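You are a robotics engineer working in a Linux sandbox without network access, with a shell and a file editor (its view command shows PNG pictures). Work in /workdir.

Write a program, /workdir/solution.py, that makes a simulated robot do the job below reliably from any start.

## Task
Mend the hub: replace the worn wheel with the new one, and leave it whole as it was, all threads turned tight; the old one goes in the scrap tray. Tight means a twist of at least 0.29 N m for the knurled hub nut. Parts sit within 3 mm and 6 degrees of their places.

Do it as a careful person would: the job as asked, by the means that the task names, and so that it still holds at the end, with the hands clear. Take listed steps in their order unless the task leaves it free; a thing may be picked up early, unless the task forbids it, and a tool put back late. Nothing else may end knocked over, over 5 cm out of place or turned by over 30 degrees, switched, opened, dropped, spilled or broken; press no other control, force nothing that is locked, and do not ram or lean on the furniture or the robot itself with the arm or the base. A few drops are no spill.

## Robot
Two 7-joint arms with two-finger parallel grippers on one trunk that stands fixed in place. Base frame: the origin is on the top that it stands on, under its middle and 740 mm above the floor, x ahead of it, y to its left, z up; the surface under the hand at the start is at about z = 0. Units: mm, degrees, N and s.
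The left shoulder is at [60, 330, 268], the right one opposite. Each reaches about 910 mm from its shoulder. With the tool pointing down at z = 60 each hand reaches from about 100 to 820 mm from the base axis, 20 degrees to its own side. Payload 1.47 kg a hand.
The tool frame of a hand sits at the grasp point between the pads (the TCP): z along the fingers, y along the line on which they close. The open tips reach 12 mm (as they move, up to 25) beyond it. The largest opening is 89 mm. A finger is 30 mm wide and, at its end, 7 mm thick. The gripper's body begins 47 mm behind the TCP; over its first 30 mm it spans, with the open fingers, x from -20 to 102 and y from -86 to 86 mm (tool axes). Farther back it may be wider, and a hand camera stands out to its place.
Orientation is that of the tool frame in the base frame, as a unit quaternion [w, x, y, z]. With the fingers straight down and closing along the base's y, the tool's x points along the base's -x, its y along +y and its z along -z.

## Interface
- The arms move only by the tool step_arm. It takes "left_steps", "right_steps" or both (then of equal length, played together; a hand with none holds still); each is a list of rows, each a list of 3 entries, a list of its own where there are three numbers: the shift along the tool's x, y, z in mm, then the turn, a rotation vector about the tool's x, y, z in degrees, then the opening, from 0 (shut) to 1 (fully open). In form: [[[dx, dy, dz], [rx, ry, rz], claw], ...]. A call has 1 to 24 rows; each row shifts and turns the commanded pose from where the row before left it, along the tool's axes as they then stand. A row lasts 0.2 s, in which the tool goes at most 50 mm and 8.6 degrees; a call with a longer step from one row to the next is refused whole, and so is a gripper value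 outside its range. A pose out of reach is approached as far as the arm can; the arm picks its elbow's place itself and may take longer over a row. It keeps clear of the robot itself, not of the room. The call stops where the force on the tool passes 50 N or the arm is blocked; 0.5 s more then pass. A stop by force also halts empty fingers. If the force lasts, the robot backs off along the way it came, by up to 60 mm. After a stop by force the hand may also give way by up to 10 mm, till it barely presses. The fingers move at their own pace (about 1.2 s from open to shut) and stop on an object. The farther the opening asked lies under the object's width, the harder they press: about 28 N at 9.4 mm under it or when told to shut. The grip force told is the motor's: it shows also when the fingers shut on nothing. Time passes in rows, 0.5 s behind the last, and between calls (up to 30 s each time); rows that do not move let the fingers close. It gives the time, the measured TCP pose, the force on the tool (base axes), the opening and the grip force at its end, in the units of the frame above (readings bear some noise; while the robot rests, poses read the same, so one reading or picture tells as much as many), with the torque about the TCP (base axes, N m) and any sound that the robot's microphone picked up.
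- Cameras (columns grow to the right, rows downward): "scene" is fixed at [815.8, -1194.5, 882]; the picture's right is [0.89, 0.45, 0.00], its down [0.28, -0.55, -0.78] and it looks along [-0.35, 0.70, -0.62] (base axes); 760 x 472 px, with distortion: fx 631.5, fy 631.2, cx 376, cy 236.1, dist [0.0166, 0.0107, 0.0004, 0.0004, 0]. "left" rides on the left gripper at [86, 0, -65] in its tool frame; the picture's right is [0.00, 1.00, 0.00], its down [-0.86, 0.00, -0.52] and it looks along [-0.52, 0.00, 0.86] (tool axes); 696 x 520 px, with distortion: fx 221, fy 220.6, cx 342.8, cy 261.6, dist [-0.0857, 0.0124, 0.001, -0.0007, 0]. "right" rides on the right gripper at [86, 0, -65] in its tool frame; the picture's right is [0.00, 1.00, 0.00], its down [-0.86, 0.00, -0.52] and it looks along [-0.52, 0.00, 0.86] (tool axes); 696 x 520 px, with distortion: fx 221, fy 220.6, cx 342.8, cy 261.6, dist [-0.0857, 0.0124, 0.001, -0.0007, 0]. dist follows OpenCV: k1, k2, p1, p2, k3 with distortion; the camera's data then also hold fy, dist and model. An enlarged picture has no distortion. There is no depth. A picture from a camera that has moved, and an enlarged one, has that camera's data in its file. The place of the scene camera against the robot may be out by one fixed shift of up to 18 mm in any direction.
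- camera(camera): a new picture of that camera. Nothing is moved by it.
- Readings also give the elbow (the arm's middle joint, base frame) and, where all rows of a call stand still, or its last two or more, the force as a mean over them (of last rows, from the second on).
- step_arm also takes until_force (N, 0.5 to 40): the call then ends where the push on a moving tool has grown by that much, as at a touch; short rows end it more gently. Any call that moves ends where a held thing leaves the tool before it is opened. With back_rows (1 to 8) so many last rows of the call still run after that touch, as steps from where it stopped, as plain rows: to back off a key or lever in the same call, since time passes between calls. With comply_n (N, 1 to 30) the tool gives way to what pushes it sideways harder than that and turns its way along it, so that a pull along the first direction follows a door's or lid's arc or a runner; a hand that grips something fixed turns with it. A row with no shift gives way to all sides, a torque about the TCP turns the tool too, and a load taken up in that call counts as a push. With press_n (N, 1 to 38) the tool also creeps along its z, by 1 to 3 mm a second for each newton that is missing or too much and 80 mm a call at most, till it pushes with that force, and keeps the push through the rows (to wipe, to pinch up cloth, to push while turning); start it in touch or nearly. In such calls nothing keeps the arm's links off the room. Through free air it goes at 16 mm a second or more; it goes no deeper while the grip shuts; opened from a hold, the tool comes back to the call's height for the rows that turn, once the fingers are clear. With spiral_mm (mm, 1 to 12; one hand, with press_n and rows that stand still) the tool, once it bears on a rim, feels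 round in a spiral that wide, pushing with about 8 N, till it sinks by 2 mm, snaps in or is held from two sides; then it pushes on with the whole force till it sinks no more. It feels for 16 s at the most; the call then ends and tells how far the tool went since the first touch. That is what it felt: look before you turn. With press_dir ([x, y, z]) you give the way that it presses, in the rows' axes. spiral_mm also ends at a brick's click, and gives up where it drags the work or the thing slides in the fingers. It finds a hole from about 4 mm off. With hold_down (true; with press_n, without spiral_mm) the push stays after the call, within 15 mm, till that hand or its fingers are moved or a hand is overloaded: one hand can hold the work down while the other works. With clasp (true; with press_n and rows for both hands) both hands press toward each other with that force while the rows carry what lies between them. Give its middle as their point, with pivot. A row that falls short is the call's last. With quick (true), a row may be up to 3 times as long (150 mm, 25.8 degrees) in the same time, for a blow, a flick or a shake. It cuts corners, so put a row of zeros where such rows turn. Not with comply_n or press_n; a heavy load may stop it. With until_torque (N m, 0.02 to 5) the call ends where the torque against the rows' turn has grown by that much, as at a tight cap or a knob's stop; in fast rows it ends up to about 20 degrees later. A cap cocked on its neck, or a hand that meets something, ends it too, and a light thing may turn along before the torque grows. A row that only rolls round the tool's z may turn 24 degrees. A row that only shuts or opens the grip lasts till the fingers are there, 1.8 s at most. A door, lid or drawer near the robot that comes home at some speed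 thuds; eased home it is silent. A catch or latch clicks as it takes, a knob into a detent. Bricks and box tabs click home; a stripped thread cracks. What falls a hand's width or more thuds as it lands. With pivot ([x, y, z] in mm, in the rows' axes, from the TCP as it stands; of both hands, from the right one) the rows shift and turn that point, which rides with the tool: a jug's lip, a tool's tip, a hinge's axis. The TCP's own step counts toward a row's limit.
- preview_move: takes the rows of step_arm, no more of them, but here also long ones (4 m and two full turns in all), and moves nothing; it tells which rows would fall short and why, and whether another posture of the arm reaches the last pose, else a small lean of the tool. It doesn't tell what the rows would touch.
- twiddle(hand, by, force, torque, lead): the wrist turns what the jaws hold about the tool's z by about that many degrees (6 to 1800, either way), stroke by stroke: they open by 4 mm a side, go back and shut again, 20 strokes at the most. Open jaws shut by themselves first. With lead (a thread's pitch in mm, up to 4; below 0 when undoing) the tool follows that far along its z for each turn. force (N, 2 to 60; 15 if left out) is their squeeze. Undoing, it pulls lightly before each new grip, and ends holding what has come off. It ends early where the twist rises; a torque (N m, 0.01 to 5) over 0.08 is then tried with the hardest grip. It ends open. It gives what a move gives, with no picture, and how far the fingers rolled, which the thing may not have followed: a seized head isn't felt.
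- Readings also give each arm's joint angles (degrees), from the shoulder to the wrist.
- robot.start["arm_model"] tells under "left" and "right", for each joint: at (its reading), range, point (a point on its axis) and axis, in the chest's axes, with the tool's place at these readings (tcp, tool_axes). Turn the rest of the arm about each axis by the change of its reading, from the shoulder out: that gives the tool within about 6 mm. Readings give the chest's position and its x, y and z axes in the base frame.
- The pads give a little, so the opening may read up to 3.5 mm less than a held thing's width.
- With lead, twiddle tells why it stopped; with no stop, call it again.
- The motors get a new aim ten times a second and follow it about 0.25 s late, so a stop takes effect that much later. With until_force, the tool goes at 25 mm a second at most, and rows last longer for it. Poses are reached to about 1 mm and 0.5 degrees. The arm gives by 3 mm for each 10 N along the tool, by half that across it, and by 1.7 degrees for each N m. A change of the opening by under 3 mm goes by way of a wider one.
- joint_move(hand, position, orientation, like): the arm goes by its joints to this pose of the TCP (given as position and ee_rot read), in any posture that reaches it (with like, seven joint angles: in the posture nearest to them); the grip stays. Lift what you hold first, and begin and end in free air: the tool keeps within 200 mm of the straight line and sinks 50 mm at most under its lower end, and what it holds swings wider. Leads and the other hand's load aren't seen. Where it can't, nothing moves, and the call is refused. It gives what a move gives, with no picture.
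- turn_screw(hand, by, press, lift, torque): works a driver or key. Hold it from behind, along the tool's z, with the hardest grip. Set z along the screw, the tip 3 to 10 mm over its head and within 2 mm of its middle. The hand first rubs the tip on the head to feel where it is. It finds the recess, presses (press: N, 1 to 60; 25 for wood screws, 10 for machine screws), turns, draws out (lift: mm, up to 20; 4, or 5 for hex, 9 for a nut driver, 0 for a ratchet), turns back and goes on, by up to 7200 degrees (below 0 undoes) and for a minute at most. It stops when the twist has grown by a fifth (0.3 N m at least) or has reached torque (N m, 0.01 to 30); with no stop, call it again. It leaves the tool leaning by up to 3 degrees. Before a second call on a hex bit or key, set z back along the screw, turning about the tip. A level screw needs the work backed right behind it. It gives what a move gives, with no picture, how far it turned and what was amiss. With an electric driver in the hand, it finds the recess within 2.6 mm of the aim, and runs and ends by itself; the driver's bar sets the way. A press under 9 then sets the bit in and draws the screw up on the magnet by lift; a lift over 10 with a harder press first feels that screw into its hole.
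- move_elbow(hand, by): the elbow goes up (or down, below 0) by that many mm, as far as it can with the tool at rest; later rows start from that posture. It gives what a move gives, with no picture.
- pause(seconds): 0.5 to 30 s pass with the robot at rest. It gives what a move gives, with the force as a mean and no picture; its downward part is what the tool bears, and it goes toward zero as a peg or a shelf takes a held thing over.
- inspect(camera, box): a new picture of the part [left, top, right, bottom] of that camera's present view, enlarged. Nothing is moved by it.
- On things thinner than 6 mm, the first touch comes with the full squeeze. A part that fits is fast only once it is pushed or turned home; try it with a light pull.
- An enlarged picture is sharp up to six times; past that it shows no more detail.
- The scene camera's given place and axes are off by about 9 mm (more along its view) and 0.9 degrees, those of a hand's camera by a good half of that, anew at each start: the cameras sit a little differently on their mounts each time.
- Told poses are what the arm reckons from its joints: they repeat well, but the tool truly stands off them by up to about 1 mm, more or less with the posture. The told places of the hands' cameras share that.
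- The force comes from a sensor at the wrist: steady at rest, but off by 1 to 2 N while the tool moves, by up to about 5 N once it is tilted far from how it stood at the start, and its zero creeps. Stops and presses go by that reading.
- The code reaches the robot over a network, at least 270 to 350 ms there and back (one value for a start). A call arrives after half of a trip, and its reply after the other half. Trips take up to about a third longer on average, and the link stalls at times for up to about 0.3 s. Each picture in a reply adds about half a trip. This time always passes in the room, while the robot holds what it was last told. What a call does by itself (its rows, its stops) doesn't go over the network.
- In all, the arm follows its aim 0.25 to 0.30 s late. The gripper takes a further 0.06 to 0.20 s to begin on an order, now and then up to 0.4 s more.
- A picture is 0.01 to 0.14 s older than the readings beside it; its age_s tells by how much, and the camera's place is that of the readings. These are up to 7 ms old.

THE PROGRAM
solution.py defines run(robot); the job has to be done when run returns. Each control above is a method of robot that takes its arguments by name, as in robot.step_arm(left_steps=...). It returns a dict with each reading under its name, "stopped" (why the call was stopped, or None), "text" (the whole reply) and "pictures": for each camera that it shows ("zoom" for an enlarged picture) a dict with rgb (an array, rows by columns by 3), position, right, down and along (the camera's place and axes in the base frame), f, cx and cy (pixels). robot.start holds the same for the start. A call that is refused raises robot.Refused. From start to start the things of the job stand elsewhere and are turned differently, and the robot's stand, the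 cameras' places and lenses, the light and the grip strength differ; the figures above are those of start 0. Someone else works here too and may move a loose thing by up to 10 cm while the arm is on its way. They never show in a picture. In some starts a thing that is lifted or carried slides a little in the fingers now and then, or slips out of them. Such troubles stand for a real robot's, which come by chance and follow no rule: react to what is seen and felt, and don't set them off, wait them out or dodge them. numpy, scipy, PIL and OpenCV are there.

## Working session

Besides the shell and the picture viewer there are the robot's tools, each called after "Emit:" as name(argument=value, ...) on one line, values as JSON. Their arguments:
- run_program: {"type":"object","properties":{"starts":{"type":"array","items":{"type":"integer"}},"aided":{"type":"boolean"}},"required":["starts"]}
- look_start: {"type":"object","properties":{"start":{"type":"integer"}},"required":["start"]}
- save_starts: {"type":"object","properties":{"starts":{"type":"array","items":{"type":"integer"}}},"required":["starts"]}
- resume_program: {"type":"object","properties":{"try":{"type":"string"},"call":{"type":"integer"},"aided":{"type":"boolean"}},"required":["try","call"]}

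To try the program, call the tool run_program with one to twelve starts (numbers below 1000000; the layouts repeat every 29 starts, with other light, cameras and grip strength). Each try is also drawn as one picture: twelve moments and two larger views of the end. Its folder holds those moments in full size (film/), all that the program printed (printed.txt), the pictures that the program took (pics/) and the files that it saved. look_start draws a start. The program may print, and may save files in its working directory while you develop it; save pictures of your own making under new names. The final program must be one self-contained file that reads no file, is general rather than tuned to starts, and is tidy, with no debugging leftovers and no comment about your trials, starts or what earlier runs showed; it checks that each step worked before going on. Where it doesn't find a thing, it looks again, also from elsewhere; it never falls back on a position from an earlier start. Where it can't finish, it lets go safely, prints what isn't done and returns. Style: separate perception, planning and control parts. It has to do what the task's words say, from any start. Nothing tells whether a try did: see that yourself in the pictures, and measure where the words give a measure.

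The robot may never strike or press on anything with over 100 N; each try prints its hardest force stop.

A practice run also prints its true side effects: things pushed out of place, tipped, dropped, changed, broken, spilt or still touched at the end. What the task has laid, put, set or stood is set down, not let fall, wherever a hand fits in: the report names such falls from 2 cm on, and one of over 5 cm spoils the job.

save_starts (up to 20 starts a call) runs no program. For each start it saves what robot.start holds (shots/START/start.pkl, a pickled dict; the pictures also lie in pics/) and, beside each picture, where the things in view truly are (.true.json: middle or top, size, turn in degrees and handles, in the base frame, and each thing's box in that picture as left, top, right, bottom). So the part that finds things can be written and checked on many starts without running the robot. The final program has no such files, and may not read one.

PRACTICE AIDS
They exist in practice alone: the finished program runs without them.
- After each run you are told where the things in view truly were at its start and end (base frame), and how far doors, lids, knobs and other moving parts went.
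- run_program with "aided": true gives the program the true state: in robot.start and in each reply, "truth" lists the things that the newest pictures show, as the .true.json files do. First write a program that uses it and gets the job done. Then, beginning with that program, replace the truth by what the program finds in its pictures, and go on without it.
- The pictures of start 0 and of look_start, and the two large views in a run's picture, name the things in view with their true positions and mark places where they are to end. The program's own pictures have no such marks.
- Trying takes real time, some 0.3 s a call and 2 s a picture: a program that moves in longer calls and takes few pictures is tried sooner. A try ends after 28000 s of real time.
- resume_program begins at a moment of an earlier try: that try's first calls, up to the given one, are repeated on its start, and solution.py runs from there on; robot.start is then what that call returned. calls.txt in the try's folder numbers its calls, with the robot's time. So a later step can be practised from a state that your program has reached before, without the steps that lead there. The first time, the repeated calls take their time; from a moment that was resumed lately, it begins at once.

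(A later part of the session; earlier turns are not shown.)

```bash
cd /workdir && cat src/a_base.py src/g_ctl.py
```

```text
"""Change the wheel on the hub.

One hand undoes the nut and parks it, the keyed collar and the flange on the
bench. A wheel is wider than a gripper opens, so both hands clasp it by the
rim: the worn one goes to the scrap tray, the new one on to the hub. The small
parts go back in their order, and the nut is turned tight against the wrist's
sensor.

Sections: geometry, perception, planning, control, the job.
Units: mm, degrees, N and N m; everything is in the base frame unless noted.
"""
from contextlib import suppress
from dataclasses import dataclass
from functools import partial
from itertools import product

import cv2
import numpy as np
from scipy import ndimage
from scipy.optimize import least_squares, minimize
from scipy.spatial.transform import Rotation


# =============================================================================
# Geometry
# =============================================================================

@dataclass(frozen=True)
class Part:
    """A ring-shaped part. seat is the height of its underside on the hub; rings
    are the circles that show on it, each a radius and a height."""
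    name: str
    radius: float
    height: float
    seat: float
    rings: tuple


WHEEL_RINGS = ((74.75, 13), (34, 13), (17.25, 13))
NEW_WHEEL = Part("new wheel", 75.0, 13.0, 66.0, WHEEL_RINGS)
WORN_WHEEL = Part("worn wheel", 75.0, 13.0, 66.0, WHEEL_RINGS)
FLANGE = Part("outer flange", 29.0, 14.0, 79.0, ((28, 14), (29, 13), (11.2, 14)))
COLLAR = Part("keyed collar", 22.0, 10.0, 93.0, ((21.35, 10), (22.15, 9.2), (11.3, 10)))
NUT = Part("hub nut", 24.0, 19.0, 103.0, ((23.4, 19), (10.5, 19)))
WHEELS, SMALL_PARTS = (NEW_WHEEL, WORN_WHEEL), (NUT, COLLAR, FLANGE)

SPINDLE_TOP = 113.0
REST_SEAT = 56.0            # underside of the new wheel on its rest
HUB_SHAPE = ((78, 14), (32, 66), (11, SPINDLE_TOP))     # radius and top of each step
REST_SHAPE = ((52, REST_SEAT), (16, 65))
TRAY_SIZE = (220.0, 210.0)
TRAY_RIM, TRAY_FLOOR = 26.0, 4.0
LEAFLET_SIZE = (420.0, 193.0, 265.0)
LEAFLET_LEAN = 135.0        # how far its top stands behind its foot
PITCH, THREAD_LENGTH = 1.5, 6.6
FULL_OPENING = 88.8
WHEEL_CARRIED_AT = SPINDLE_TOP + 13
SIDES = ("left", "right")
UP = np.array([0.0, 0.0, 1.0])


@dataclass(frozen=True)
class Placed:
    """Where a thing stands and how it is turned."""
    place: np.ndarray
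    angle: float

    def local(self, points):
        """The points' distances along the angle's bearing, across it and upward."""
        return np.moveaxis((points - self.place) @ turn(UP * self.angle), -1, 0)


class Trouble(Exception):
    """A step that did not work."""


def vec(*values):
    return np.array(values, float)


def at_height(point, z):
    return vec(point[0], point[1], z)


def direction(angle):
    """Level unit vector(s) at this bearing."""
    angle = np.radians(angle)
    return np.stack([np.cos(angle), np.sin(angle), np.zeros_like(angle)], -1)


def bearing(vector):
    return float(np.degrees(np.arctan2(vector[1], vector[0])))


def wrapped(angle):
    return (angle + 180.0) % 360.0 - 180.0


def level_distance(a, b):
    return np.hypot(a[..., 0] - b[..., 0], a[..., 1] - b[..., 1])


def turn(rotation_vectors):
    return Rotation.from_rotvec(rotation_vectors, degrees=True).as_matrix()


def pose(point, heading, lean=0.0):
    """A hand's pose: the TCP, the bearing of its x, and how far it leans about that."""
    return vec(*point[:3], heading, lean)


def shifted(hand_pose, shift):
    return hand_pose + vec(*shift, 0, 0)


def raised_to(hand_pose, z):
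    return pose(at_height(hand_pose, z), *hand_pose[3:])


def divided(poses, stride, turning):
    """The poses after the first, with as many between them as the steps' sizes ask for."""
    path = []
    for a, b in zip(poses, poses[1:]):
        count = max(np.linalg.norm((b - a)[..., :3], axis=-1).max() / stride,
                    np.linalg.norm((b - a)[..., 3:], axis=-1).max() / turning)
        path += list(np.linspace(a, b, int(count) + 2)[1:])
    return path


def tool_axes(poses):
    """The tool's x, y and z as columns, for one pose or many."""
    heading, lean = poses[..., 3:4], poses[..., 4:5]
    return turn(heading * UP) @ turn(lean * vec(1, 0, 0)) @ np.diag([1.0, -1.0, -1.0])


def tip_reach(opening):
    """How far the fingertips stand beyond the TCP; they swing on 55 mm links."""
    return float(np.sqrt(55.0 ** 2 - (opening / 2 - 8.9) ** 2) - 30.0)


def grip_height(part):
    """The TCP's height over a small part's underside, with the tips just clear of it."""
    return tip_reach(2 * part.radius) + 2.0


def clasp_poses(station, gap=0.0):
    """Both hands' poses, each this far off touching a wheel's rim. A station is the middle
    of the wheel's underside, the bearing from it of the left hand, and that hand's lean.

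    An upright hand is open and cradles the rim with the edges of its two fingers.
    For more reach the left one leans away instead, and pushes with its shut tips."""
    place, (angle, lean) = station[:3], station[3:]
    outward = direction(angle)
    left, right = (pose(place + way * (74.3 + gap) * outward + 12.5 * UP, angle + 90 - 90 * way)
                   for way in (1, -1))
    if lean:
        left = pose(place + (74.0 + gap) * outward + 6.0 * UP, angle + 90, lean)
        left = shifted(left, -tool_axes(left) @ vec(0, -7, tip_reach(0)))
    return np.array([left, right])


# =============================================================================
# Control
# =============================================================================

class Hands:
    """Moves the hands and keeps the newest readings."""

    ROWS_PER_CALL = 24

    def __init__(self, robot):
        self.robot = robot
        self.readings = dict(robot.start)
        self.claws = dict.fromkeys(SIDES, 1.0)
        self.arms = {side: Arm(side, robot.start) for side in SIDES}
        self.aims, self.aimed_axes = {}, {}
        for side in SIDES:
            self.start_afresh(side)

    def position(self, side):
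        return np.array(self.readings[f"{side}_position"], float)

    def axes(self, side):
        return Rotation.from_quat(self.readings[f"{side}_ee_rot"], scalar_first=True).as_matrix()

    def pose(self, side):
        """The measured pose, its heading counted as the wrist is wound."""
        arm, place, (x, y, _) = self.arms[side], self.position(side), self.axes(side).T
        roughly = bearing(place - arm.shoulder) - arm.mirror * self.joints(side)[6]
        return pose(place, roughly + wrapped(bearing(x) - roughly), np.degrees(np.arcsin(-y[2])))

    def joints(self, side):
        return np.array(self.readings[f"{side}_joint angles"], float)

    def width(self, side):
        return self.readings[f"{side}_gripper_width"]

    def force(self, side):
        return np.array(self.readings[f"{side}_ft_force"], float)

    def twist(self, side):
        """The torque on the tool about the upright."""
        return self.readings[f"{side}_wrist_torque"][2]

    def note(self, reply):
        self.readings.update(reply)
        for side in SIDES:
            if f"{side}_mean force" in reply:
                self.readings[f"{side}_ft_force"] = reply[f"{side}_mean force"]
        return reply

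    def start_afresh(self, side):
        """Reckon the next move from where the hand is, not from where it was sent."""
        self.aims[side], self.aimed_axes[side] = self.pose(side), self.axes(side)

    def rows(self, side, path):
        """The path as steps along and about the tool's own axes."""
        rows, place, axes = [], self.aims[side][:3], self.aimed_axes[side]
        for target in path:
            shift = (target[:3] - place) @ axes
            twist = Rotation.from_matrix(axes.T @ tool_axes(target)).as_rotvec(degrees=True)
            rows.append([shift.round(4).tolist(), twist.round(4).tolist(), self.claws[side]])
            place, axes = target[:3], tool_axes(target)
        return rows

    def play(self, paths, **options):
        """Send the hands along finely divided paths. True if a touch or twist
        that was asked for ended the move; any other stop is trouble."""
        length = max(map(len, paths.values()))
        for first in range(0, length, self.ROWS_PER_CALL):
            steps = {}
            for side, path in paths.items():
                part = path[first:first + self.ROWS_PER_CALL]
                steps[f"{side}_steps"] = self.rows(side, part)
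                self.aims[side], self.aimed_axes[side] = part[-1], tool_axes(part[-1])
            reply = self.note(self.robot.step_arm(**steps, **options))
            fell_short = "out of reach" in reply["text"]
            if reply["stopped"] or fell_short or "press_n" in options:
                for side in paths:
                    self.start_afresh(side)
            if fell_short:
                raise Trouble("a pose was out of reach")
            if reply["stopped"]:
                if not options:
                    raise Trouble(reply["stopped"])
                return True
        return False

    def move(self, side, *poses, stride=30.0, turning=8.0, settle=0, **options):
        """Go straight through the poses, by at most stride and turning in each row."""
        path = divided([self.aims[side], *poses], stride, turning)
        return self.play({side: path + path[-1:] * settle}, **options)

    def continued(self, pairs):
        """The hands' present aims and then these pairs, with no jump in their headings."""
        pairs = np.array([[self.aims[side] for side in SIDES], *pairs])
        pairs[..., 3] = np.unwrap(pairs[..., 3], axis=0, period=360)
        return list(pairs)

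    def both_can_reach(self, pairs):
        """Whether the robot itself expects to get through these pairs of poses."""
        paths = (divided(self.continued(pairs), stride, 45) for stride in range(10, 500, 5))
        path = np.array(next(path for path in paths if len(path) <= self.ROWS_PER_CALL))
        steps = {f"{side}_steps": self.rows(side, path[:, i]) for i, side in enumerate(SIDES)}
        return "fall short" not in self.robot.preview_move(**steps)["text"]

    def move_both(self, *pairs, stride=20.0, settle=0, **options):
        """As move, for pairs of poses; each hand turns the short way."""
        path = divided(self.continued(pairs), stride, 6.0)
        path = np.array(path + path[-1:] * settle)
        return self.play({side: path[:, i] for i, side in enumerate(SIDES)}, **options)

    def swing(self, side, joints):
        """Go by the joints to this posture."""
        place, axes, _, _ = self.arms[side].frames(joints[None])
        try:
            reply = self.note(self.robot.joint_move(
                hand=side, position=place[0].tolist(), like=joints.tolist(),
                orientation=Rotation.from_matrix(axes[0]).as_quat(scalar_first=True).tolist()))
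        except self.robot.Refused as refusal:
            raise Trouble(str(refusal)) from refusal
        self.start_afresh(side)
        if reply["stopped"]:
            raise Trouble(reply["stopped"])

    def open_to(self, side, opening):
        self.claws[side] = float(np.clip(opening / FULL_OPENING, 0, 1))
        self.play({side: [self.aims[side]]})


class Hold:
    """Both hands' hold on a wheel. It keeps their push on the rim steady, and
    makes up for the way in which the arms give under it."""

    PUSH = 18.0
    GIVE = 0.32     # of each arm, in mm for each newton of that push

    def __init__(self, hands, way, station):
        self.hands, self.way, self.station = hands, np.array(way), station
        self.gap = 3.0
        self.trim = np.zeros((2, 5))
        self.idle_forces = None

    def go(self, *stations, stride=2.5, **options):
        self.station = stations[-1]
        pairs = [clasp_poses(station, self.gap) + self.trim for station in stations]
        return self.hands.move_both(*pairs, stride=stride, settle=3, **options)

    def way_to(self, place):
        """The stations of the planned way from where the hands are to over this place."""
        here, there = (np.argmin(level_distance(self.way, at)) for at in (self.station, place))
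        return self.way[np.linspace(here, there, abs(there - here) + 1).round().astype(int)]

    def forces(self):
        return np.array([self.hands.force(side) - self.hands.axes(side) @ idle
                         for side, idle in zip(SIDES, self.idle_forces)])

    def push(self):
        left, right = self.forces() @ direction(self.station[3])
        return (left - right) / 2

    def weight(self):
        """What the hands bear; below zero where they press down."""
        return -self.forces()[:, 2].sum()

    def errors(self):
        """How far each hand stands from where it would just touch a wheel at the station."""
        return [self.hands.position(side) for side in SIDES] - clasp_poses(self.station)[:, :3]

    def has_wheel(self):
        return self.idle_forces is not None and self.push() > 5

    def steady(self, by_feel=(False, False, False)):
        """Correct the next move by what is measured now. Along the axes on which something
        else holds the wheel, go by the forces; along the others, by the hands' places."""
        if not self.has_wheel():
            raise Trouble("the wheel isn't between the hands")
        apart = np.outer([1, -1], direction(self.station[3]))
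        yielding = self.GIVE * (self.forces() - self.PUSH * apart + 1.5 * UP)
        errors = self.errors() - apart * np.sum(self.errors() * apart) / 2
        placing = self.GIVE * (self.push() - self.PUSH) * apart - 0.7 * errors
        self.trim[:, :3] += np.clip(np.where(by_feel, yielding, placing), -2.5, 2.5)

    def take(self, station):
        """Come down on both sides of the wheel and close in on it."""
        self.gap = 6.0
        self.go(shifted(station, 22 * UP), stride=20)
        if self.go(station, stride=4, until_force=8):
            raise Trouble("the fingers met something at the wheel")
        self.idle_forces = [self.hands.force(side) @ self.hands.axes(side) for side in SIDES]
        for self.gap in (-2.0, -4.0, -6.5):
            self.go(station)
            if self.has_wheel():
                break
        for _ in range(4):
            self.steady(by_feel=(True, True, True))
            self.go(station)
        off = at_height(self.errors().mean(0), 0.0)
        self.station = shifted(station, off)
        self.trim[:, :3] -= off

    def lift(self):
        """Ease the wheel off what it sits on, and raise it."""
        for by in (3, 5, 8):
            self.go(shifted(self.station, by * UP), stride=1.7)
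            self.steady(by_feel=(True, True, False))
        self.go(raised_to(self.station, WHEEL_CARRIED_AT), stride=6)
        self.steady()

    def carry(self, goal):
        way = self.way_to(goal)
        for first in range(0, len(way), 2):
            self.go(*way[first:first + 2], stride=12)
            self.steady()

    def sink(self, goal):
        """Go down toward the goal in short steps till something takes the
        wheel's weight; how far above the goal that was."""
        for z in (SPINDLE_TOP - 4, *(goal[2] + np.arange(26, -5, -3))):
            if z < self.station[2]:
                self.go(raised_to(goal, z), stride=8 if self.station[2] - z > 4 else 1.6)
                if self.weight() < -1:
                    break
                self.steady()
        return self.station[2] + self.errors()[:, 2].mean() - goal[2]

    def set_down(self, goal, play):
        """Bring the wheel down to the goal, trying beside it by this play where it catches."""
        along, across = direction(goal[3] + vec(0, 90)) * play
        for ahead, aside in ((0, 0), (1, 0), (-1, 0), (0, 1), (0, -1),
                             (1.3, 1.3), (-1.3, 1.3), (-1.3, -1.3), (1.3, -1.3)):
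            target = shifted(goal, ahead * along + aside * across)
            self.go(raised_to(target, self.station[2]))
            if self.sink(target) < 2 + play:
                return
            self.go(shifted(self.station, 6 * UP))
        raise Trouble("the wheel doesn't go down to its place")

    def transfer(self, start, goal, play):
        """Move the wheel; if that fails with it still held, put it back."""
        self.take(start)
        start = self.station
        try:
            self.lift()
            self.carry(goal)
            self.set_down(goal, play)
        except Trouble:
            if self.has_wheel():
                self.lift()
                self.carry(start)
                self.set_down(start, 1.5)
            raise

    def release(self):
        """Take the hands off the rim as they stand, and raise them together."""
        errors = self.errors()
        self.station = shifted(self.station, errors.mean(0))
        self.trim[:, :3] = (errors - errors.mean(0)) * self.has_wheel()
        self.gap = max(self.gap, 2.5)
        self.go(shifted(self.station, 0.5 * UP), stride=1.5)
        self.go(shifted(self.station, 16 * UP), stride=4)
        self.go(raised_to(self.station, WHEEL_CARRIED_AT), stride=20)
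```

```bash
cd /workdir && cat src/h_job.py src/z_log.py
```

```text
# =============================================================================
# The job
# =============================================================================

class Job:
    """The steps of the wheel change. Each begins by looking, so each can be tried again."""

    WORKER = "left"                 # the hand that has the most room at the hub
    LOOKOUTS = {"left": vec(270, -20, 430), "right": vec(330, -400, 430)}
    WAITING = {"left": pose(vec(270, 40, 400), -50), "right": pose(vec(300, -500, 400), -35)}
    OVER_ALL = 172.0                # a TCP this high passes over the hub with what it holds
    ATTEMPTS = 5
    TWIST_AIM, TWIST_ENOUGH = 0.47, 0.38    # both leave a margin over the 0.29 asked for

    def __init__(self, robot):
        self.hands, self.room = Hands(robot), Room()
        self.planner = Planner(self.room, self.hands)
        self.cameras = {side: Camera(robot, side, self.hands) for side in SIDES}
        self.hub_by = {}            # the hub's axis as each arm reckons it
        self.sighting_error = {}    # of each small part when it is seen in the fingers
        self.flat = None            # the bearing of the spindle's flat
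        self.headings = {}          # of the hand as it parked each small part
        self.carried = None         # the small part that has been lifted
        self.failures = 0           # of the present step

    # ---- getting about ------------------------------------------------------

    def travel(self, side, target=None, joints=None):
        """Bring an empty hand to a pose or a posture: straight if it is near, else by the joints."""
        self.hands.start_afresh(side)
        if joints is None:
            gap = np.abs(self.hands.pose(side) - target)
            if gap[:3].max() < 60 and gap[3:].max() < 20:
                if gap.max() > 1:
                    self.hands.move(side, target, settle=1)
                return
            joints = self.hands.arms[side].upright(target[None])[0][0]
        for posture in self.planner.route(side, joints):
            self.hands.swing(side, posture)

    def stand_by(self, side):
        if np.abs(self.hands.pose(side) - self.WAITING[side]).max() > 10:
            self.travel(side, self.WAITING[side])

    def make_room_for(self, side):
        self.stand_by(SIDES[side == "left"])

    def easy_heading(self, side, place):
        return bearing(place - self.hands.arms[side].shoulder)

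    # ---- looking ------------------------------------------------------------

    def look_round(self):
        """See the bench from both hands, and bring the room up to date."""
        views = []
        for side in SIDES:
            self.hands.move(side, raised_to(self.hands.aims[side], self.LOOKOUTS[side][2]))
            for heading in (-170, -90, 0):
                self.travel(side, pose(self.LOOKOUTS[side], heading))
                views.append(self.cameras[side].whole())
        room = self.room
        room.bench = bare_bench(views)
        room.wall = find_wall(room.bench)
        room.leaflet = find_leaflet(room.bench, room.wall)
        room.tray = find_tray(views)
        if room.tray is None:
            raise Trouble("the scrap tray isn't to be seen")
        return views

    def survey(self):
        views = self.look_round()
        found = {}
        for wheel, z in ((WORN_WHEEL, WORN_WHEEL.seat), (NEW_WHEEL, REST_SEAT)):
            found[wheel] = likely_places(views, wheel, WORK_AREA, [z], 3)
            if not found[wheel]:
                raise Trouble(f"the {wheel.name} isn't to be seen")
        self.room.rest = self.room.parts[NEW_WHEEL] = found[NEW_WHEEL][0]
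        self.set_hub(found[WORN_WHEEL][0])
        for side in ("right", "left"):
            self.calibrate(side)

    def set_hub(self, place):
        self.room.hub = at_height(place, 0.0)
        for part in (WORN_WHEEL, *SMALL_PARTS):
            self.room.parts[part] = self.room.seat_of(part)

    def calibrate(self, side):
        """Learn the camera's mount and the hub's place by seeing its wheel from four sides."""
        camera, seat = self.cameras[side], self.room.seat_of(WORN_WHEEL)
        camera.mount = np.zeros(6)
        views, sightings = [], []
        self.make_room_for(side)
        for angle, z, aside in ((135, 200, 30), (45, 310, 60), (-45, 200, 60), (-135, 310, 30)):
            self.travel(side, self.planner.best_pose(
                side, at_height(seat, z), self.easy_heading(side, seat) + angle, aside))
            views.append(camera.close_up(seat, WORN_WHEEL.radius + 22))
            sighting, share = fit_rings(views[-1], WHEEL_RINGS[:1], seat, 25)
            if share < 0.5:
                raise Trouble("the hub isn't where it seemed to be")
            sightings.append(sighting)
        mount, self.hub_by[side], misfit = fit_mount(views, sightings, WORN_WHEEL.seat)
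        if misfit > 3:
            raise Trouble("the views of the hub don't agree")
        camera.mount = mount
        self.set_hub(self.hub_by[side])

    def sight(self, side, part, guess, reach=15):
        """Where the hand's camera now sees the part, near the guess, or None; and the view."""
        view = self.cameras[side].close_up(guess + part.height * UP, part.radius + reach)
        place, share = fit_rings(view, part.rings, guess, reach)
        return place if share > 0.55 and has_colour_of(view, part, place) else None, view

    def look_at(self, side, part, guess):
        """Go over the guess and sight the part there."""
        wheel = part in WHEELS
        above = at_height(guess, max(self.OVER_ALL, guess[2] + (140 if wheel else 70)))
        heading = self.headings.pop(part, self.easy_heading(side, guess) + 40 * self.failures)
        self.make_room_for(side)
        self.travel(side, self.planner.best_pose(side, above, heading, 45 if wheel else 0))
        place, view = self.sight(side, part, guess)
        if place is not None and abs(place[2] - guess[2]) < 2.5:
            ray = place + part.height * UP - view.position
            place = place + ray * (guess[2] - place[2]) / ray[2]
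        return place

    def locate(self, side, part):
        """Find the part where it was last; failing that, wherever it has got to."""
        last = self.room.parts[part]
        place = self.look_at(side, part, last)
        if place is None:
            heights = {0.0, last[2], part.seat} | {
                self.room.parts[wheel][2] + wheel.height for wheel in WHEELS}
            for guess in likely_places(self.look_round(), part, Grid.around(last, 400, 2), heights, 5):
                place = self.look_at(side, part, guess)
                if place is not None:
                    break
            else:
                raise Trouble(f"the {part.name} isn't to be found")
        self.room.parts[part] = place
        return place

    def locate_tray(self):
        """Go over the tray, following it if it has been moved, and see exactly how it stands."""
        side = "right"
        self.make_room_for(side)
        for _ in range(3):
            last = self.room.tray.place
            self.travel(side, self.planner.best_pose(
                side, at_height(last, 290), self.easy_heading(side, last), 40))
            view = self.cameras[side].whole()
            tray = find_tray([view])
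            if tray is None:
                self.look_round()
                continue
            self.room.tray = fit_tray(view, tray)
            if level_distance(tray.place, last) < 25:
                return
        raise Trouble("the scrap tray isn't to be found")

    # ---- the small parts ----------------------------------------------------

    def grip(self, part, squeeze=20.0):
        """Shut the fingers to this much under the part's width, and make sure of it."""
        self.hands.open_to(self.WORKER, 2 * part.radius - squeeze)
        self.check_grip(part)

    def check_grip(self, part):
        if not -4.5 < self.hands.width(self.WORKER) - 2 * part.radius < 2.5:
            self.carried = None
            raise Trouble(f"the {part.name} isn't in the fingers")

    def release(self, part):
        self.hands.open_to(self.WORKER, 2 * part.radius + 14)
        self.carried = None

    def rise(self, side):
        """Lift an empty hand straight up, clear of everything, and open it."""
        self.hands.start_afresh(side)
        here = self.hands.aims[side]
        if here[2] < self.OVER_ALL - 2:
            self.hands.move(side, raised_to(here, self.OVER_ALL))
        if self.hands.claws[side] < 1:
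            self.hands.open_to(side, FULL_OPENING)

    def lower(self, side, target, force=4.0):
        """Go down to the pose, slowly at the last; how far above it a touch ended that."""
        near = shifted(target, 8 * UP)
        touched = self.hands.aims[side][2] > near[2] + 3 and self.hands.move(
            side, near, stride=5, until_force=10)
        if not touched:
            self.hands.move(side, target, stride=1.5, until_force=force)
        return self.hands.position(side)[2] - target[2]

    def take_hold(self, part):
        """Find a small part and grip it round its rim."""
        side = self.WORKER
        place = self.locate(side, part)
        if self.room.is_seated(part):
            place = self.room.seat_of(part)
        target = self.planner.best_pose(
            side, place + grip_height(part) * UP, self.hands.pose(side)[3],
            without=[other for other, at in self.room.parts.items()
                     if level_distance(at, place) < other.radius])
        self.travel(side, raised_to(target, self.hands.position(side)[2]))
        self.hands.claws[side] = (2 * part.radius + 18) / FULL_OPENING
        self.hands.move(side, shifted(target, (part.height + 8) * UP), stride=25, settle=1)
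        if self.hands.move(side, target, stride=4, until_force=8):
            raise Trouble(f"the fingers met something at the {part.name}")
        self.grip(part)

    def offset_in_hand(self, part):
        """Where the held part's underside is seen to be in the tool frame, and the view."""
        side = self.WORKER
        place, view = self.sight(side, part, self.hands.position(side) - grip_height(part) * UP, 10)
        if place is None:
            raise Trouble(f"the {part.name} isn't seen lying level in the fingers")
        return (place - self.hands.position(side)) @ self.hands.axes(side), place, view

    def learn_seat(self, part):
        """With the part gripped on the spindle, note how it looks from the hand."""
        side = self.WORKER
        offset, place, view = self.offset_in_hand(part)
        true_offset = (self.room.seat_of(part) - self.hands.position(side)) @ self.hands.axes(side)
        self.sighting_error[part] = offset - true_offset
        if part is COLLAR:
            self.flat = find_mark(view, place)
            if self.flat is None:
                raise Trouble("the collar's mark isn't to be seen")

    def lift(self, part):
        side = self.WORKER
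        here = self.hands.aims[side]
        clear = raised_to(here, SPINDLE_TOP + grip_height(part) + 14)
        self.carried = part
        self.hands.move(side, clear, stride=5 if level_distance(here, self.room.hub) < 15 else 15)
        self.check_grip(part)

    def pick_up(self, part):
        self.take_hold(part)
        if part not in self.sighting_error:
            self.learn_seat(part)
        heading = self.hands.aims[self.WORKER][3]
        on_thread = part is NUT and level_distance(self.room.parts[NUT], self.room.hub) < 5
        if on_thread:
            self.unscrew()
        self.lift(part)
        if on_thread:
            self.roll_to(heading)

    def park(self, part):
        """Set the held part down on a free piece of the bench."""
        side = self.WORKER
        *way, down = self.planner.parking_way(side, part)
        self.hands.move(side, *way, shifted(down, 18 * UP), stride=25)
        self.room.parts[part], self.headings[part] = at_height(down, 0.0), down[3]
        self.check_grip(part)
        if self.lower(side, shifted(down, -2 * UP)) > 15:
            raise Trouble(f"something lies where the {part.name} was to go")
        self.release(part)
        self.rise(side)

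    def take_off(self, part):
        self.pick_up(part)
        self.park(part)

    def aim_at_spindle(self, part):
        """Bring the held part over the spindle; the hand's pose for it on its seat."""
        side, hands = self.WORKER, self.hands
        over = self.planner.best_pose(side, at_height(self.room.hub, hands.aims[side][2]),
                                      self.easy_heading(side, self.room.hub))
        clear, way = self.planner.carrying_way(side, part, over)
        if clear < 0:
            raise Trouble(f"no clear way for the {part.name}")
        for _ in range(3):
            hands.move(side, *way, stride=25, settle=1)
            self.check_grip(part)
            offset, place, view = self.offset_in_hand(part)
            offset -= self.sighting_error[part]
            tilt = fit_tilt(view, part.rings, place, hands.axes(side)[:, 1])
            if abs(tilt) > 3 or abs(offset[0]) > 8:
                raise Trouble(f"the {part.name} has slid askew in the fingers")
            hands.start_afresh(side)
            heading = hands.aims[side][3]
            if part is COLLAR:
                mark = find_mark(view, place)
                if mark is None:
                    raise Trouble("the collar's mark isn't to be seen")
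                heading += wrapped(self.flat - mark)
            seated = hands.arms[side].unwound(pose(self.room.seat_of(part), heading))
            seated = shifted(seated, -tool_axes(seated) @ offset)
            way = [raised_to(seated, over[2])]
            if np.abs(way[0] - hands.aims[side]).max() < 3:
                return seated
        raise Trouble(f"the {part.name} won't stay still in the fingers")

    def put_on(self, part):
        side = self.WORKER
        self.pick_up(part)
        seated = self.aim_at_spindle(part)
        self.hands.move(side, shifted(seated, (SPINDLE_TOP + 3 - part.seat) * UP), stride=5, settle=1)
        self.room.parts[part] = self.room.seat_of(part)
        resting = shifted(seated, THREAD_LENGTH * UP * (part is NUT))
        self.hands.move(side, shifted(resting, -1.5 * UP), stride=1.5, until_force=8)
        self.check_grip(part)
        if self.hands.position(side)[2] - resting[2] > 2:
            raise Trouble(f"the {part.name} doesn't go on to the spindle")
        self.release(part)
        if part is NUT:
            self.screw_on()
        self.rise(side)
        self.check_seated(part)

    def check_seated(self, part):
        self.locate(self.WORKER, part)
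        if not self.room.is_seated(part):
            raise Trouble(f"the {part.name} isn't on its seat")

    # ---- the thread ---------------------------------------------------------

    def roll_to(self, heading, on_thread=False, turning=23.5, **options):
        """Roll the working hand over the hub, rising and sinking with the thread if asked."""
        here = self.hands.aims[self.WORKER]
        lead = on_thread * PITCH * (heading - here[3]) / 360
        return self.hands.move(self.WORKER, pose(at_height(self.room.hub, here[2] + lead), heading),
                               turning=turning, **options)

    def regrip_nut(self, heading, squeeze=20.0):
        self.release(NUT)
        self.roll_to(heading, settle=1)
        self.grip(NUT, squeeze)

    def nut_is_caught(self):
        """Whether the thread keeps the hand from rising at a light pull."""
        side, hands = self.WORKER, self.hands
        here, before = hands.aims[side], hands.position(side)[2]
        hands.move(side, shifted(here, 5 * UP), stride=2, settle=2)
        caught = hands.position(side)[2] - before < 2.2
        if caught:
            hands.move(side, here)
        return caught

    def unscrew(self):
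        low, high = self.planner.stroke(self.WORKER)
        for _ in range(int(8 * 360 / max(high - low, 90))):
            self.regrip_nut(low)
            self.roll_to(high, on_thread=True)
            if not self.nut_is_caught():
                return
        raise Trouble("the nut doesn't come off")

    def screw_on(self):
        """Run the nut down with an easy grip till it is snug, then tighten it."""
        low, high = self.planner.stroke(self.WORKER)
        for _ in range(3 + int(6 * 360 / max(high - low, 90))):
            self.regrip_nut(high, squeeze=6.0)
            snug = self.roll_to(low, on_thread=True, until_torque=0.2)
            if snug and self.tighten(min((low + high) / 2 + 30, high)):
                return
        raise Trouble("the nut doesn't come tight")

    def tighten(self, heading):
        """Turn the nut on in short steps, reading the twist after each; whether it is tight."""
        self.regrip_nut(heading)
        twists = [0.0]
        for step in range(1, 21):
            self.roll_to(heading - 2.5 * step, on_thread=True, settle=2)
            twists.append(self.hands.twist(self.WORKER))
            if min(twists[-2:]) > self.TWIST_AIM:
                break
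        self.release(NUT)
        return max(map(min, twists, twists[1:])) > self.TWIST_ENOUGH

    # ---- the wheels ---------------------------------------------------------

    def join_hands(self, clasp, end):
        """Bring both hands to one end of the way; whether the robot agrees to all of it."""
        try:
            self.part_hands()
            for side in SIDES:
                self.travel(side, joints=clasp.joints[side][end])
        except Trouble:
            return False
        pairs = [clasp_poses(station, -3.0) for station in clasp.stations]
        return self.hands.both_can_reach(pairs[end:]) and self.hands.both_can_reach(pairs[end::-1])

    def part_hands(self):
        with suppress(Trouble):
            self.stand_by("right")
        for side in SIDES:
            self.stand_by(side)
            self.rise(side)

    def carry_wheel(self, wheel, play):
        """Take the wheel between both hands to where it belongs, which has this much play.
        The hands meet and part at the hub's end of the way, where there is most room."""
        end = 1 if wheel is WORN_WHEEL else -2
        for clasp in self.planner.clasps(wheel)[:6]:
            if self.join_hands(clasp, end):
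                break
        else:
            raise Trouble(f"the hands find no way with the {wheel.name}")
        start, *way, goal = clasp.stations
        if start[4]:
            self.hands.open_to("left", 0)
        hold = Hold(self.hands, way, clasp.stations[end])
        try:
            hold.go(*hold.way_to(start), stride=20)
            place, _ = self.sight("right", wheel, start[:3])
            if place is None or level_distance(place, start) > 6:
                raise Trouble(f"the {wheel.name} is no longer where it was")
            hold.transfer(start, goal, play)
        finally:
            ends = [at[:3] for at in (goal, start) if level_distance(at, hold.station) < 25]
            self.room.parts[wheel] = ends[0] if ends else at_height(hold.station, 0.0)
            hold.release()
            hold.go(*hold.way_to(clasp.stations[end]), stride=20)
            self.part_hands()

    def scrap_wheel(self):
        if not self.room.is_seated(WORN_WHEEL):
            self.locate(self.WORKER, WORN_WHEEL)
        self.locate_tray()
        self.carry_wheel(WORN_WHEEL, play=5.0)
        along, across, z = self.room.tray.local(self.locate("right", WORN_WHEEL))
        if max(abs(along), abs(across)) > 40 or z > TRAY_FLOOR + 5:
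            raise Trouble("the worn wheel doesn't lie in the tray")

    def fit_wheel(self):
        self.locate(self.WORKER, NEW_WHEEL)
        self.carry_wheel(NEW_WHEEL, play=1.5)
        self.check_seated(NEW_WHEEL)

    # ---- the whole ----------------------------------------------------------

    def let_go(self):
        """After trouble: set down what is carried, and get both hands open and clear."""
        for side in SIDES:
            self.hands.start_afresh(side)
        if self.carried is not None:
            with suppress(Trouble):
                self.lift(self.carried)
                self.park(self.carried)
        if self.carried is not None:
            with suppress(Trouble):
                self.lower(self.WORKER, raised_to(self.hands.aims[self.WORKER], 20))
        self.carried = None
        for side in SIDES:
            with suppress(Trouble):
                if 20 < self.hands.width(side) < 80:
                    self.hands.open_to(side, self.hands.width(side) + 12)
                self.rise(side)

    def attempt(self, step):
        """Try a step till it works; whether it did."""
        for self.failures in range(self.ATTEMPTS):
            try:
                step()
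                return True
            except Trouble as trouble:
                print(f"Trouble: {trouble}.")
                self.let_go()
        return False

    def steps(self):
        return [("look over the bench", self.survey),
                *((f"take off the {part.name}", partial(self.take_off, part))
                  for part in SMALL_PARTS),
                ("put the worn wheel in the scrap tray", self.scrap_wheel),
                ("fit the new wheel", self.fit_wheel),
                *((f"refit the {part.name}", partial(self.put_on, part))
                  for part in SMALL_PARTS[::-1])]


def run(robot):
    job = Job(robot)
    steps = job.steps()
    while steps and job.attempt(steps[0][1]):
        del steps[0]
    if steps:
        print("Not done:", "; ".join(name for name, _ in steps))
    else:
        print("The wheel is changed and the nut is tight.")


# ---- development only: logging wrapper ----
import pickle as _pickle, re as _re
_log = open("log.txt", "w", buffering=1)
_jl = open("joints.txt", "w", buffering=1)
np.set_printoptions(precision=1, suppress=True, linewidth=220)
def LOG(*a): print(*a, file=_log)
class _Proxy:
    def __init__(s, robot): s.r = robot; s.start = robot.start; s.Refused = robot.Refused; s.n = 0; s.seen = {}
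    def __getattr__(s, name):
        def call(**kw):
            s.n += 1
            r = getattr(s.r, name)(**kw)
            for x in r.get("truth") or []:
                v = [int(c) for c in (*x.get("centre", (0, 0, 0)), x.get("yaw", 0), x.get("tilt", 0))]
                if x["name"] in s.seen and np.abs(np.subtract(s.seen[x["name"]], v)).max() > 1: LOG("     truth", x["name"], v); s.seen[x["name"]] = v
                s.seen.setdefault(x["name"], v)
            if name in ("camera", "inspect"): return r
            if "left_joint angles" in r and "right_joint angles" in r: print(s.n, *r["left_joint angles"], *r["right_joint angles"], file=_jl)
            sides = [h for h in SIDES if h + "_steps" in kw or kw.get("hand") == h]
            opt = {k: v for k, v in kw.items() if k.startswith(("until", "press", "spiral", "comply"))}
            extra = [l[:150] for l in r["text"].split("\n") if l and not l.startswith(("left_", "right_", "chest", "time", "stopped", "head pan", "hardest press", "stops so far")) and "joints allow" not in l]
            line = f"{s.n} {r.get('time','')} {name[:4]}"
            for h in sides:
                if h + "_position" not in r: continue
                x = Rotation.from_quat(r[h + "_ee_rot"], scalar_first=True).as_matrix()[:, 0]
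                line += f" {h[0]}{np.array(r[h+'_position'])} h{bearing(x):.1f} F{np.array(r.get(h+'_mean force', r[h+'_ft_force']))} T{r[h+'_wrist_torque'][2]} w{r[h+'_gripper_width']}"
            LOG(_re.sub(r" +", " ", line).replace("[ ", "["), *([opt] if opt else []), (r["stopped"] or "")[:90], *extra)
            return r
        return call
def _trace(owner, name, show=lambda r: ""):
    f = getattr(owner, name) if not isinstance(owner, dict) else owner[name]
    def g(*a, **k):
        tag = " ".join(x.name if isinstance(x, Part) else x for x in a if isinstance(x, (Part, str)))
        if show is None:
            LOG("==", name, tag); j = a[0]
            _pickle.dump({k: v for k, v in j.__dict__.items() if k in ("hub_by", "flat")} | {"err": {p.name: v for p, v in j.sighting_error.items()}, "parts": {p.name: v for p, v in j.room.parts.items()},
              "room": {k: ((v.place, v.angle) if isinstance(v, Placed) else v) for k, v in j.room.__dict__.items() if k != "parts"}, "mount": {h: c.mount for h, c in j.cameras.items()}, "bal": {h: c.balance for h, c in j.cameras.items()}}, open(f"state{j.hands.robot.n}.pkl", "wb"))
        try: r = f(*a, **k)
        except Trouble as e: LOG("  !!", name, tag, e); raise
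        if show is not None: LOG("  ->", name, tag, show(r))
        return r
    if isinstance(owner, dict): owner[name] = g
    else: setattr(owner, name, g)
for _n in ("take_off", "put_on", "tighten", "scrap_wheel", "fit_wheel", "screw_on", "let_go"):
    if hasattr(Job, _n): _trace(Job, _n, None)
_trace(globals(), "fit_rings", lambda r: f"{r[0]} {r[1]:.2f}")
for _n in ("fit_tilt", "find_mark", "fit_mount", "find_tray", "fit_tray", "find_leaflet", "find_wall", "likely_places"): _trace(globals(), _n, str)
_trace(Job, "locate", str)
_trace(Planner, "clasps", lambda r: r and f"{r[0].merit:.1f} {r[0].stations[0]} {r[0].stations[-1]}")
_trace(Planner, "stroke", lambda r: np.array(r))
_run = run
def run(robot): _run(_Proxy(robot))
Job.ATTEMPTS = 3
```

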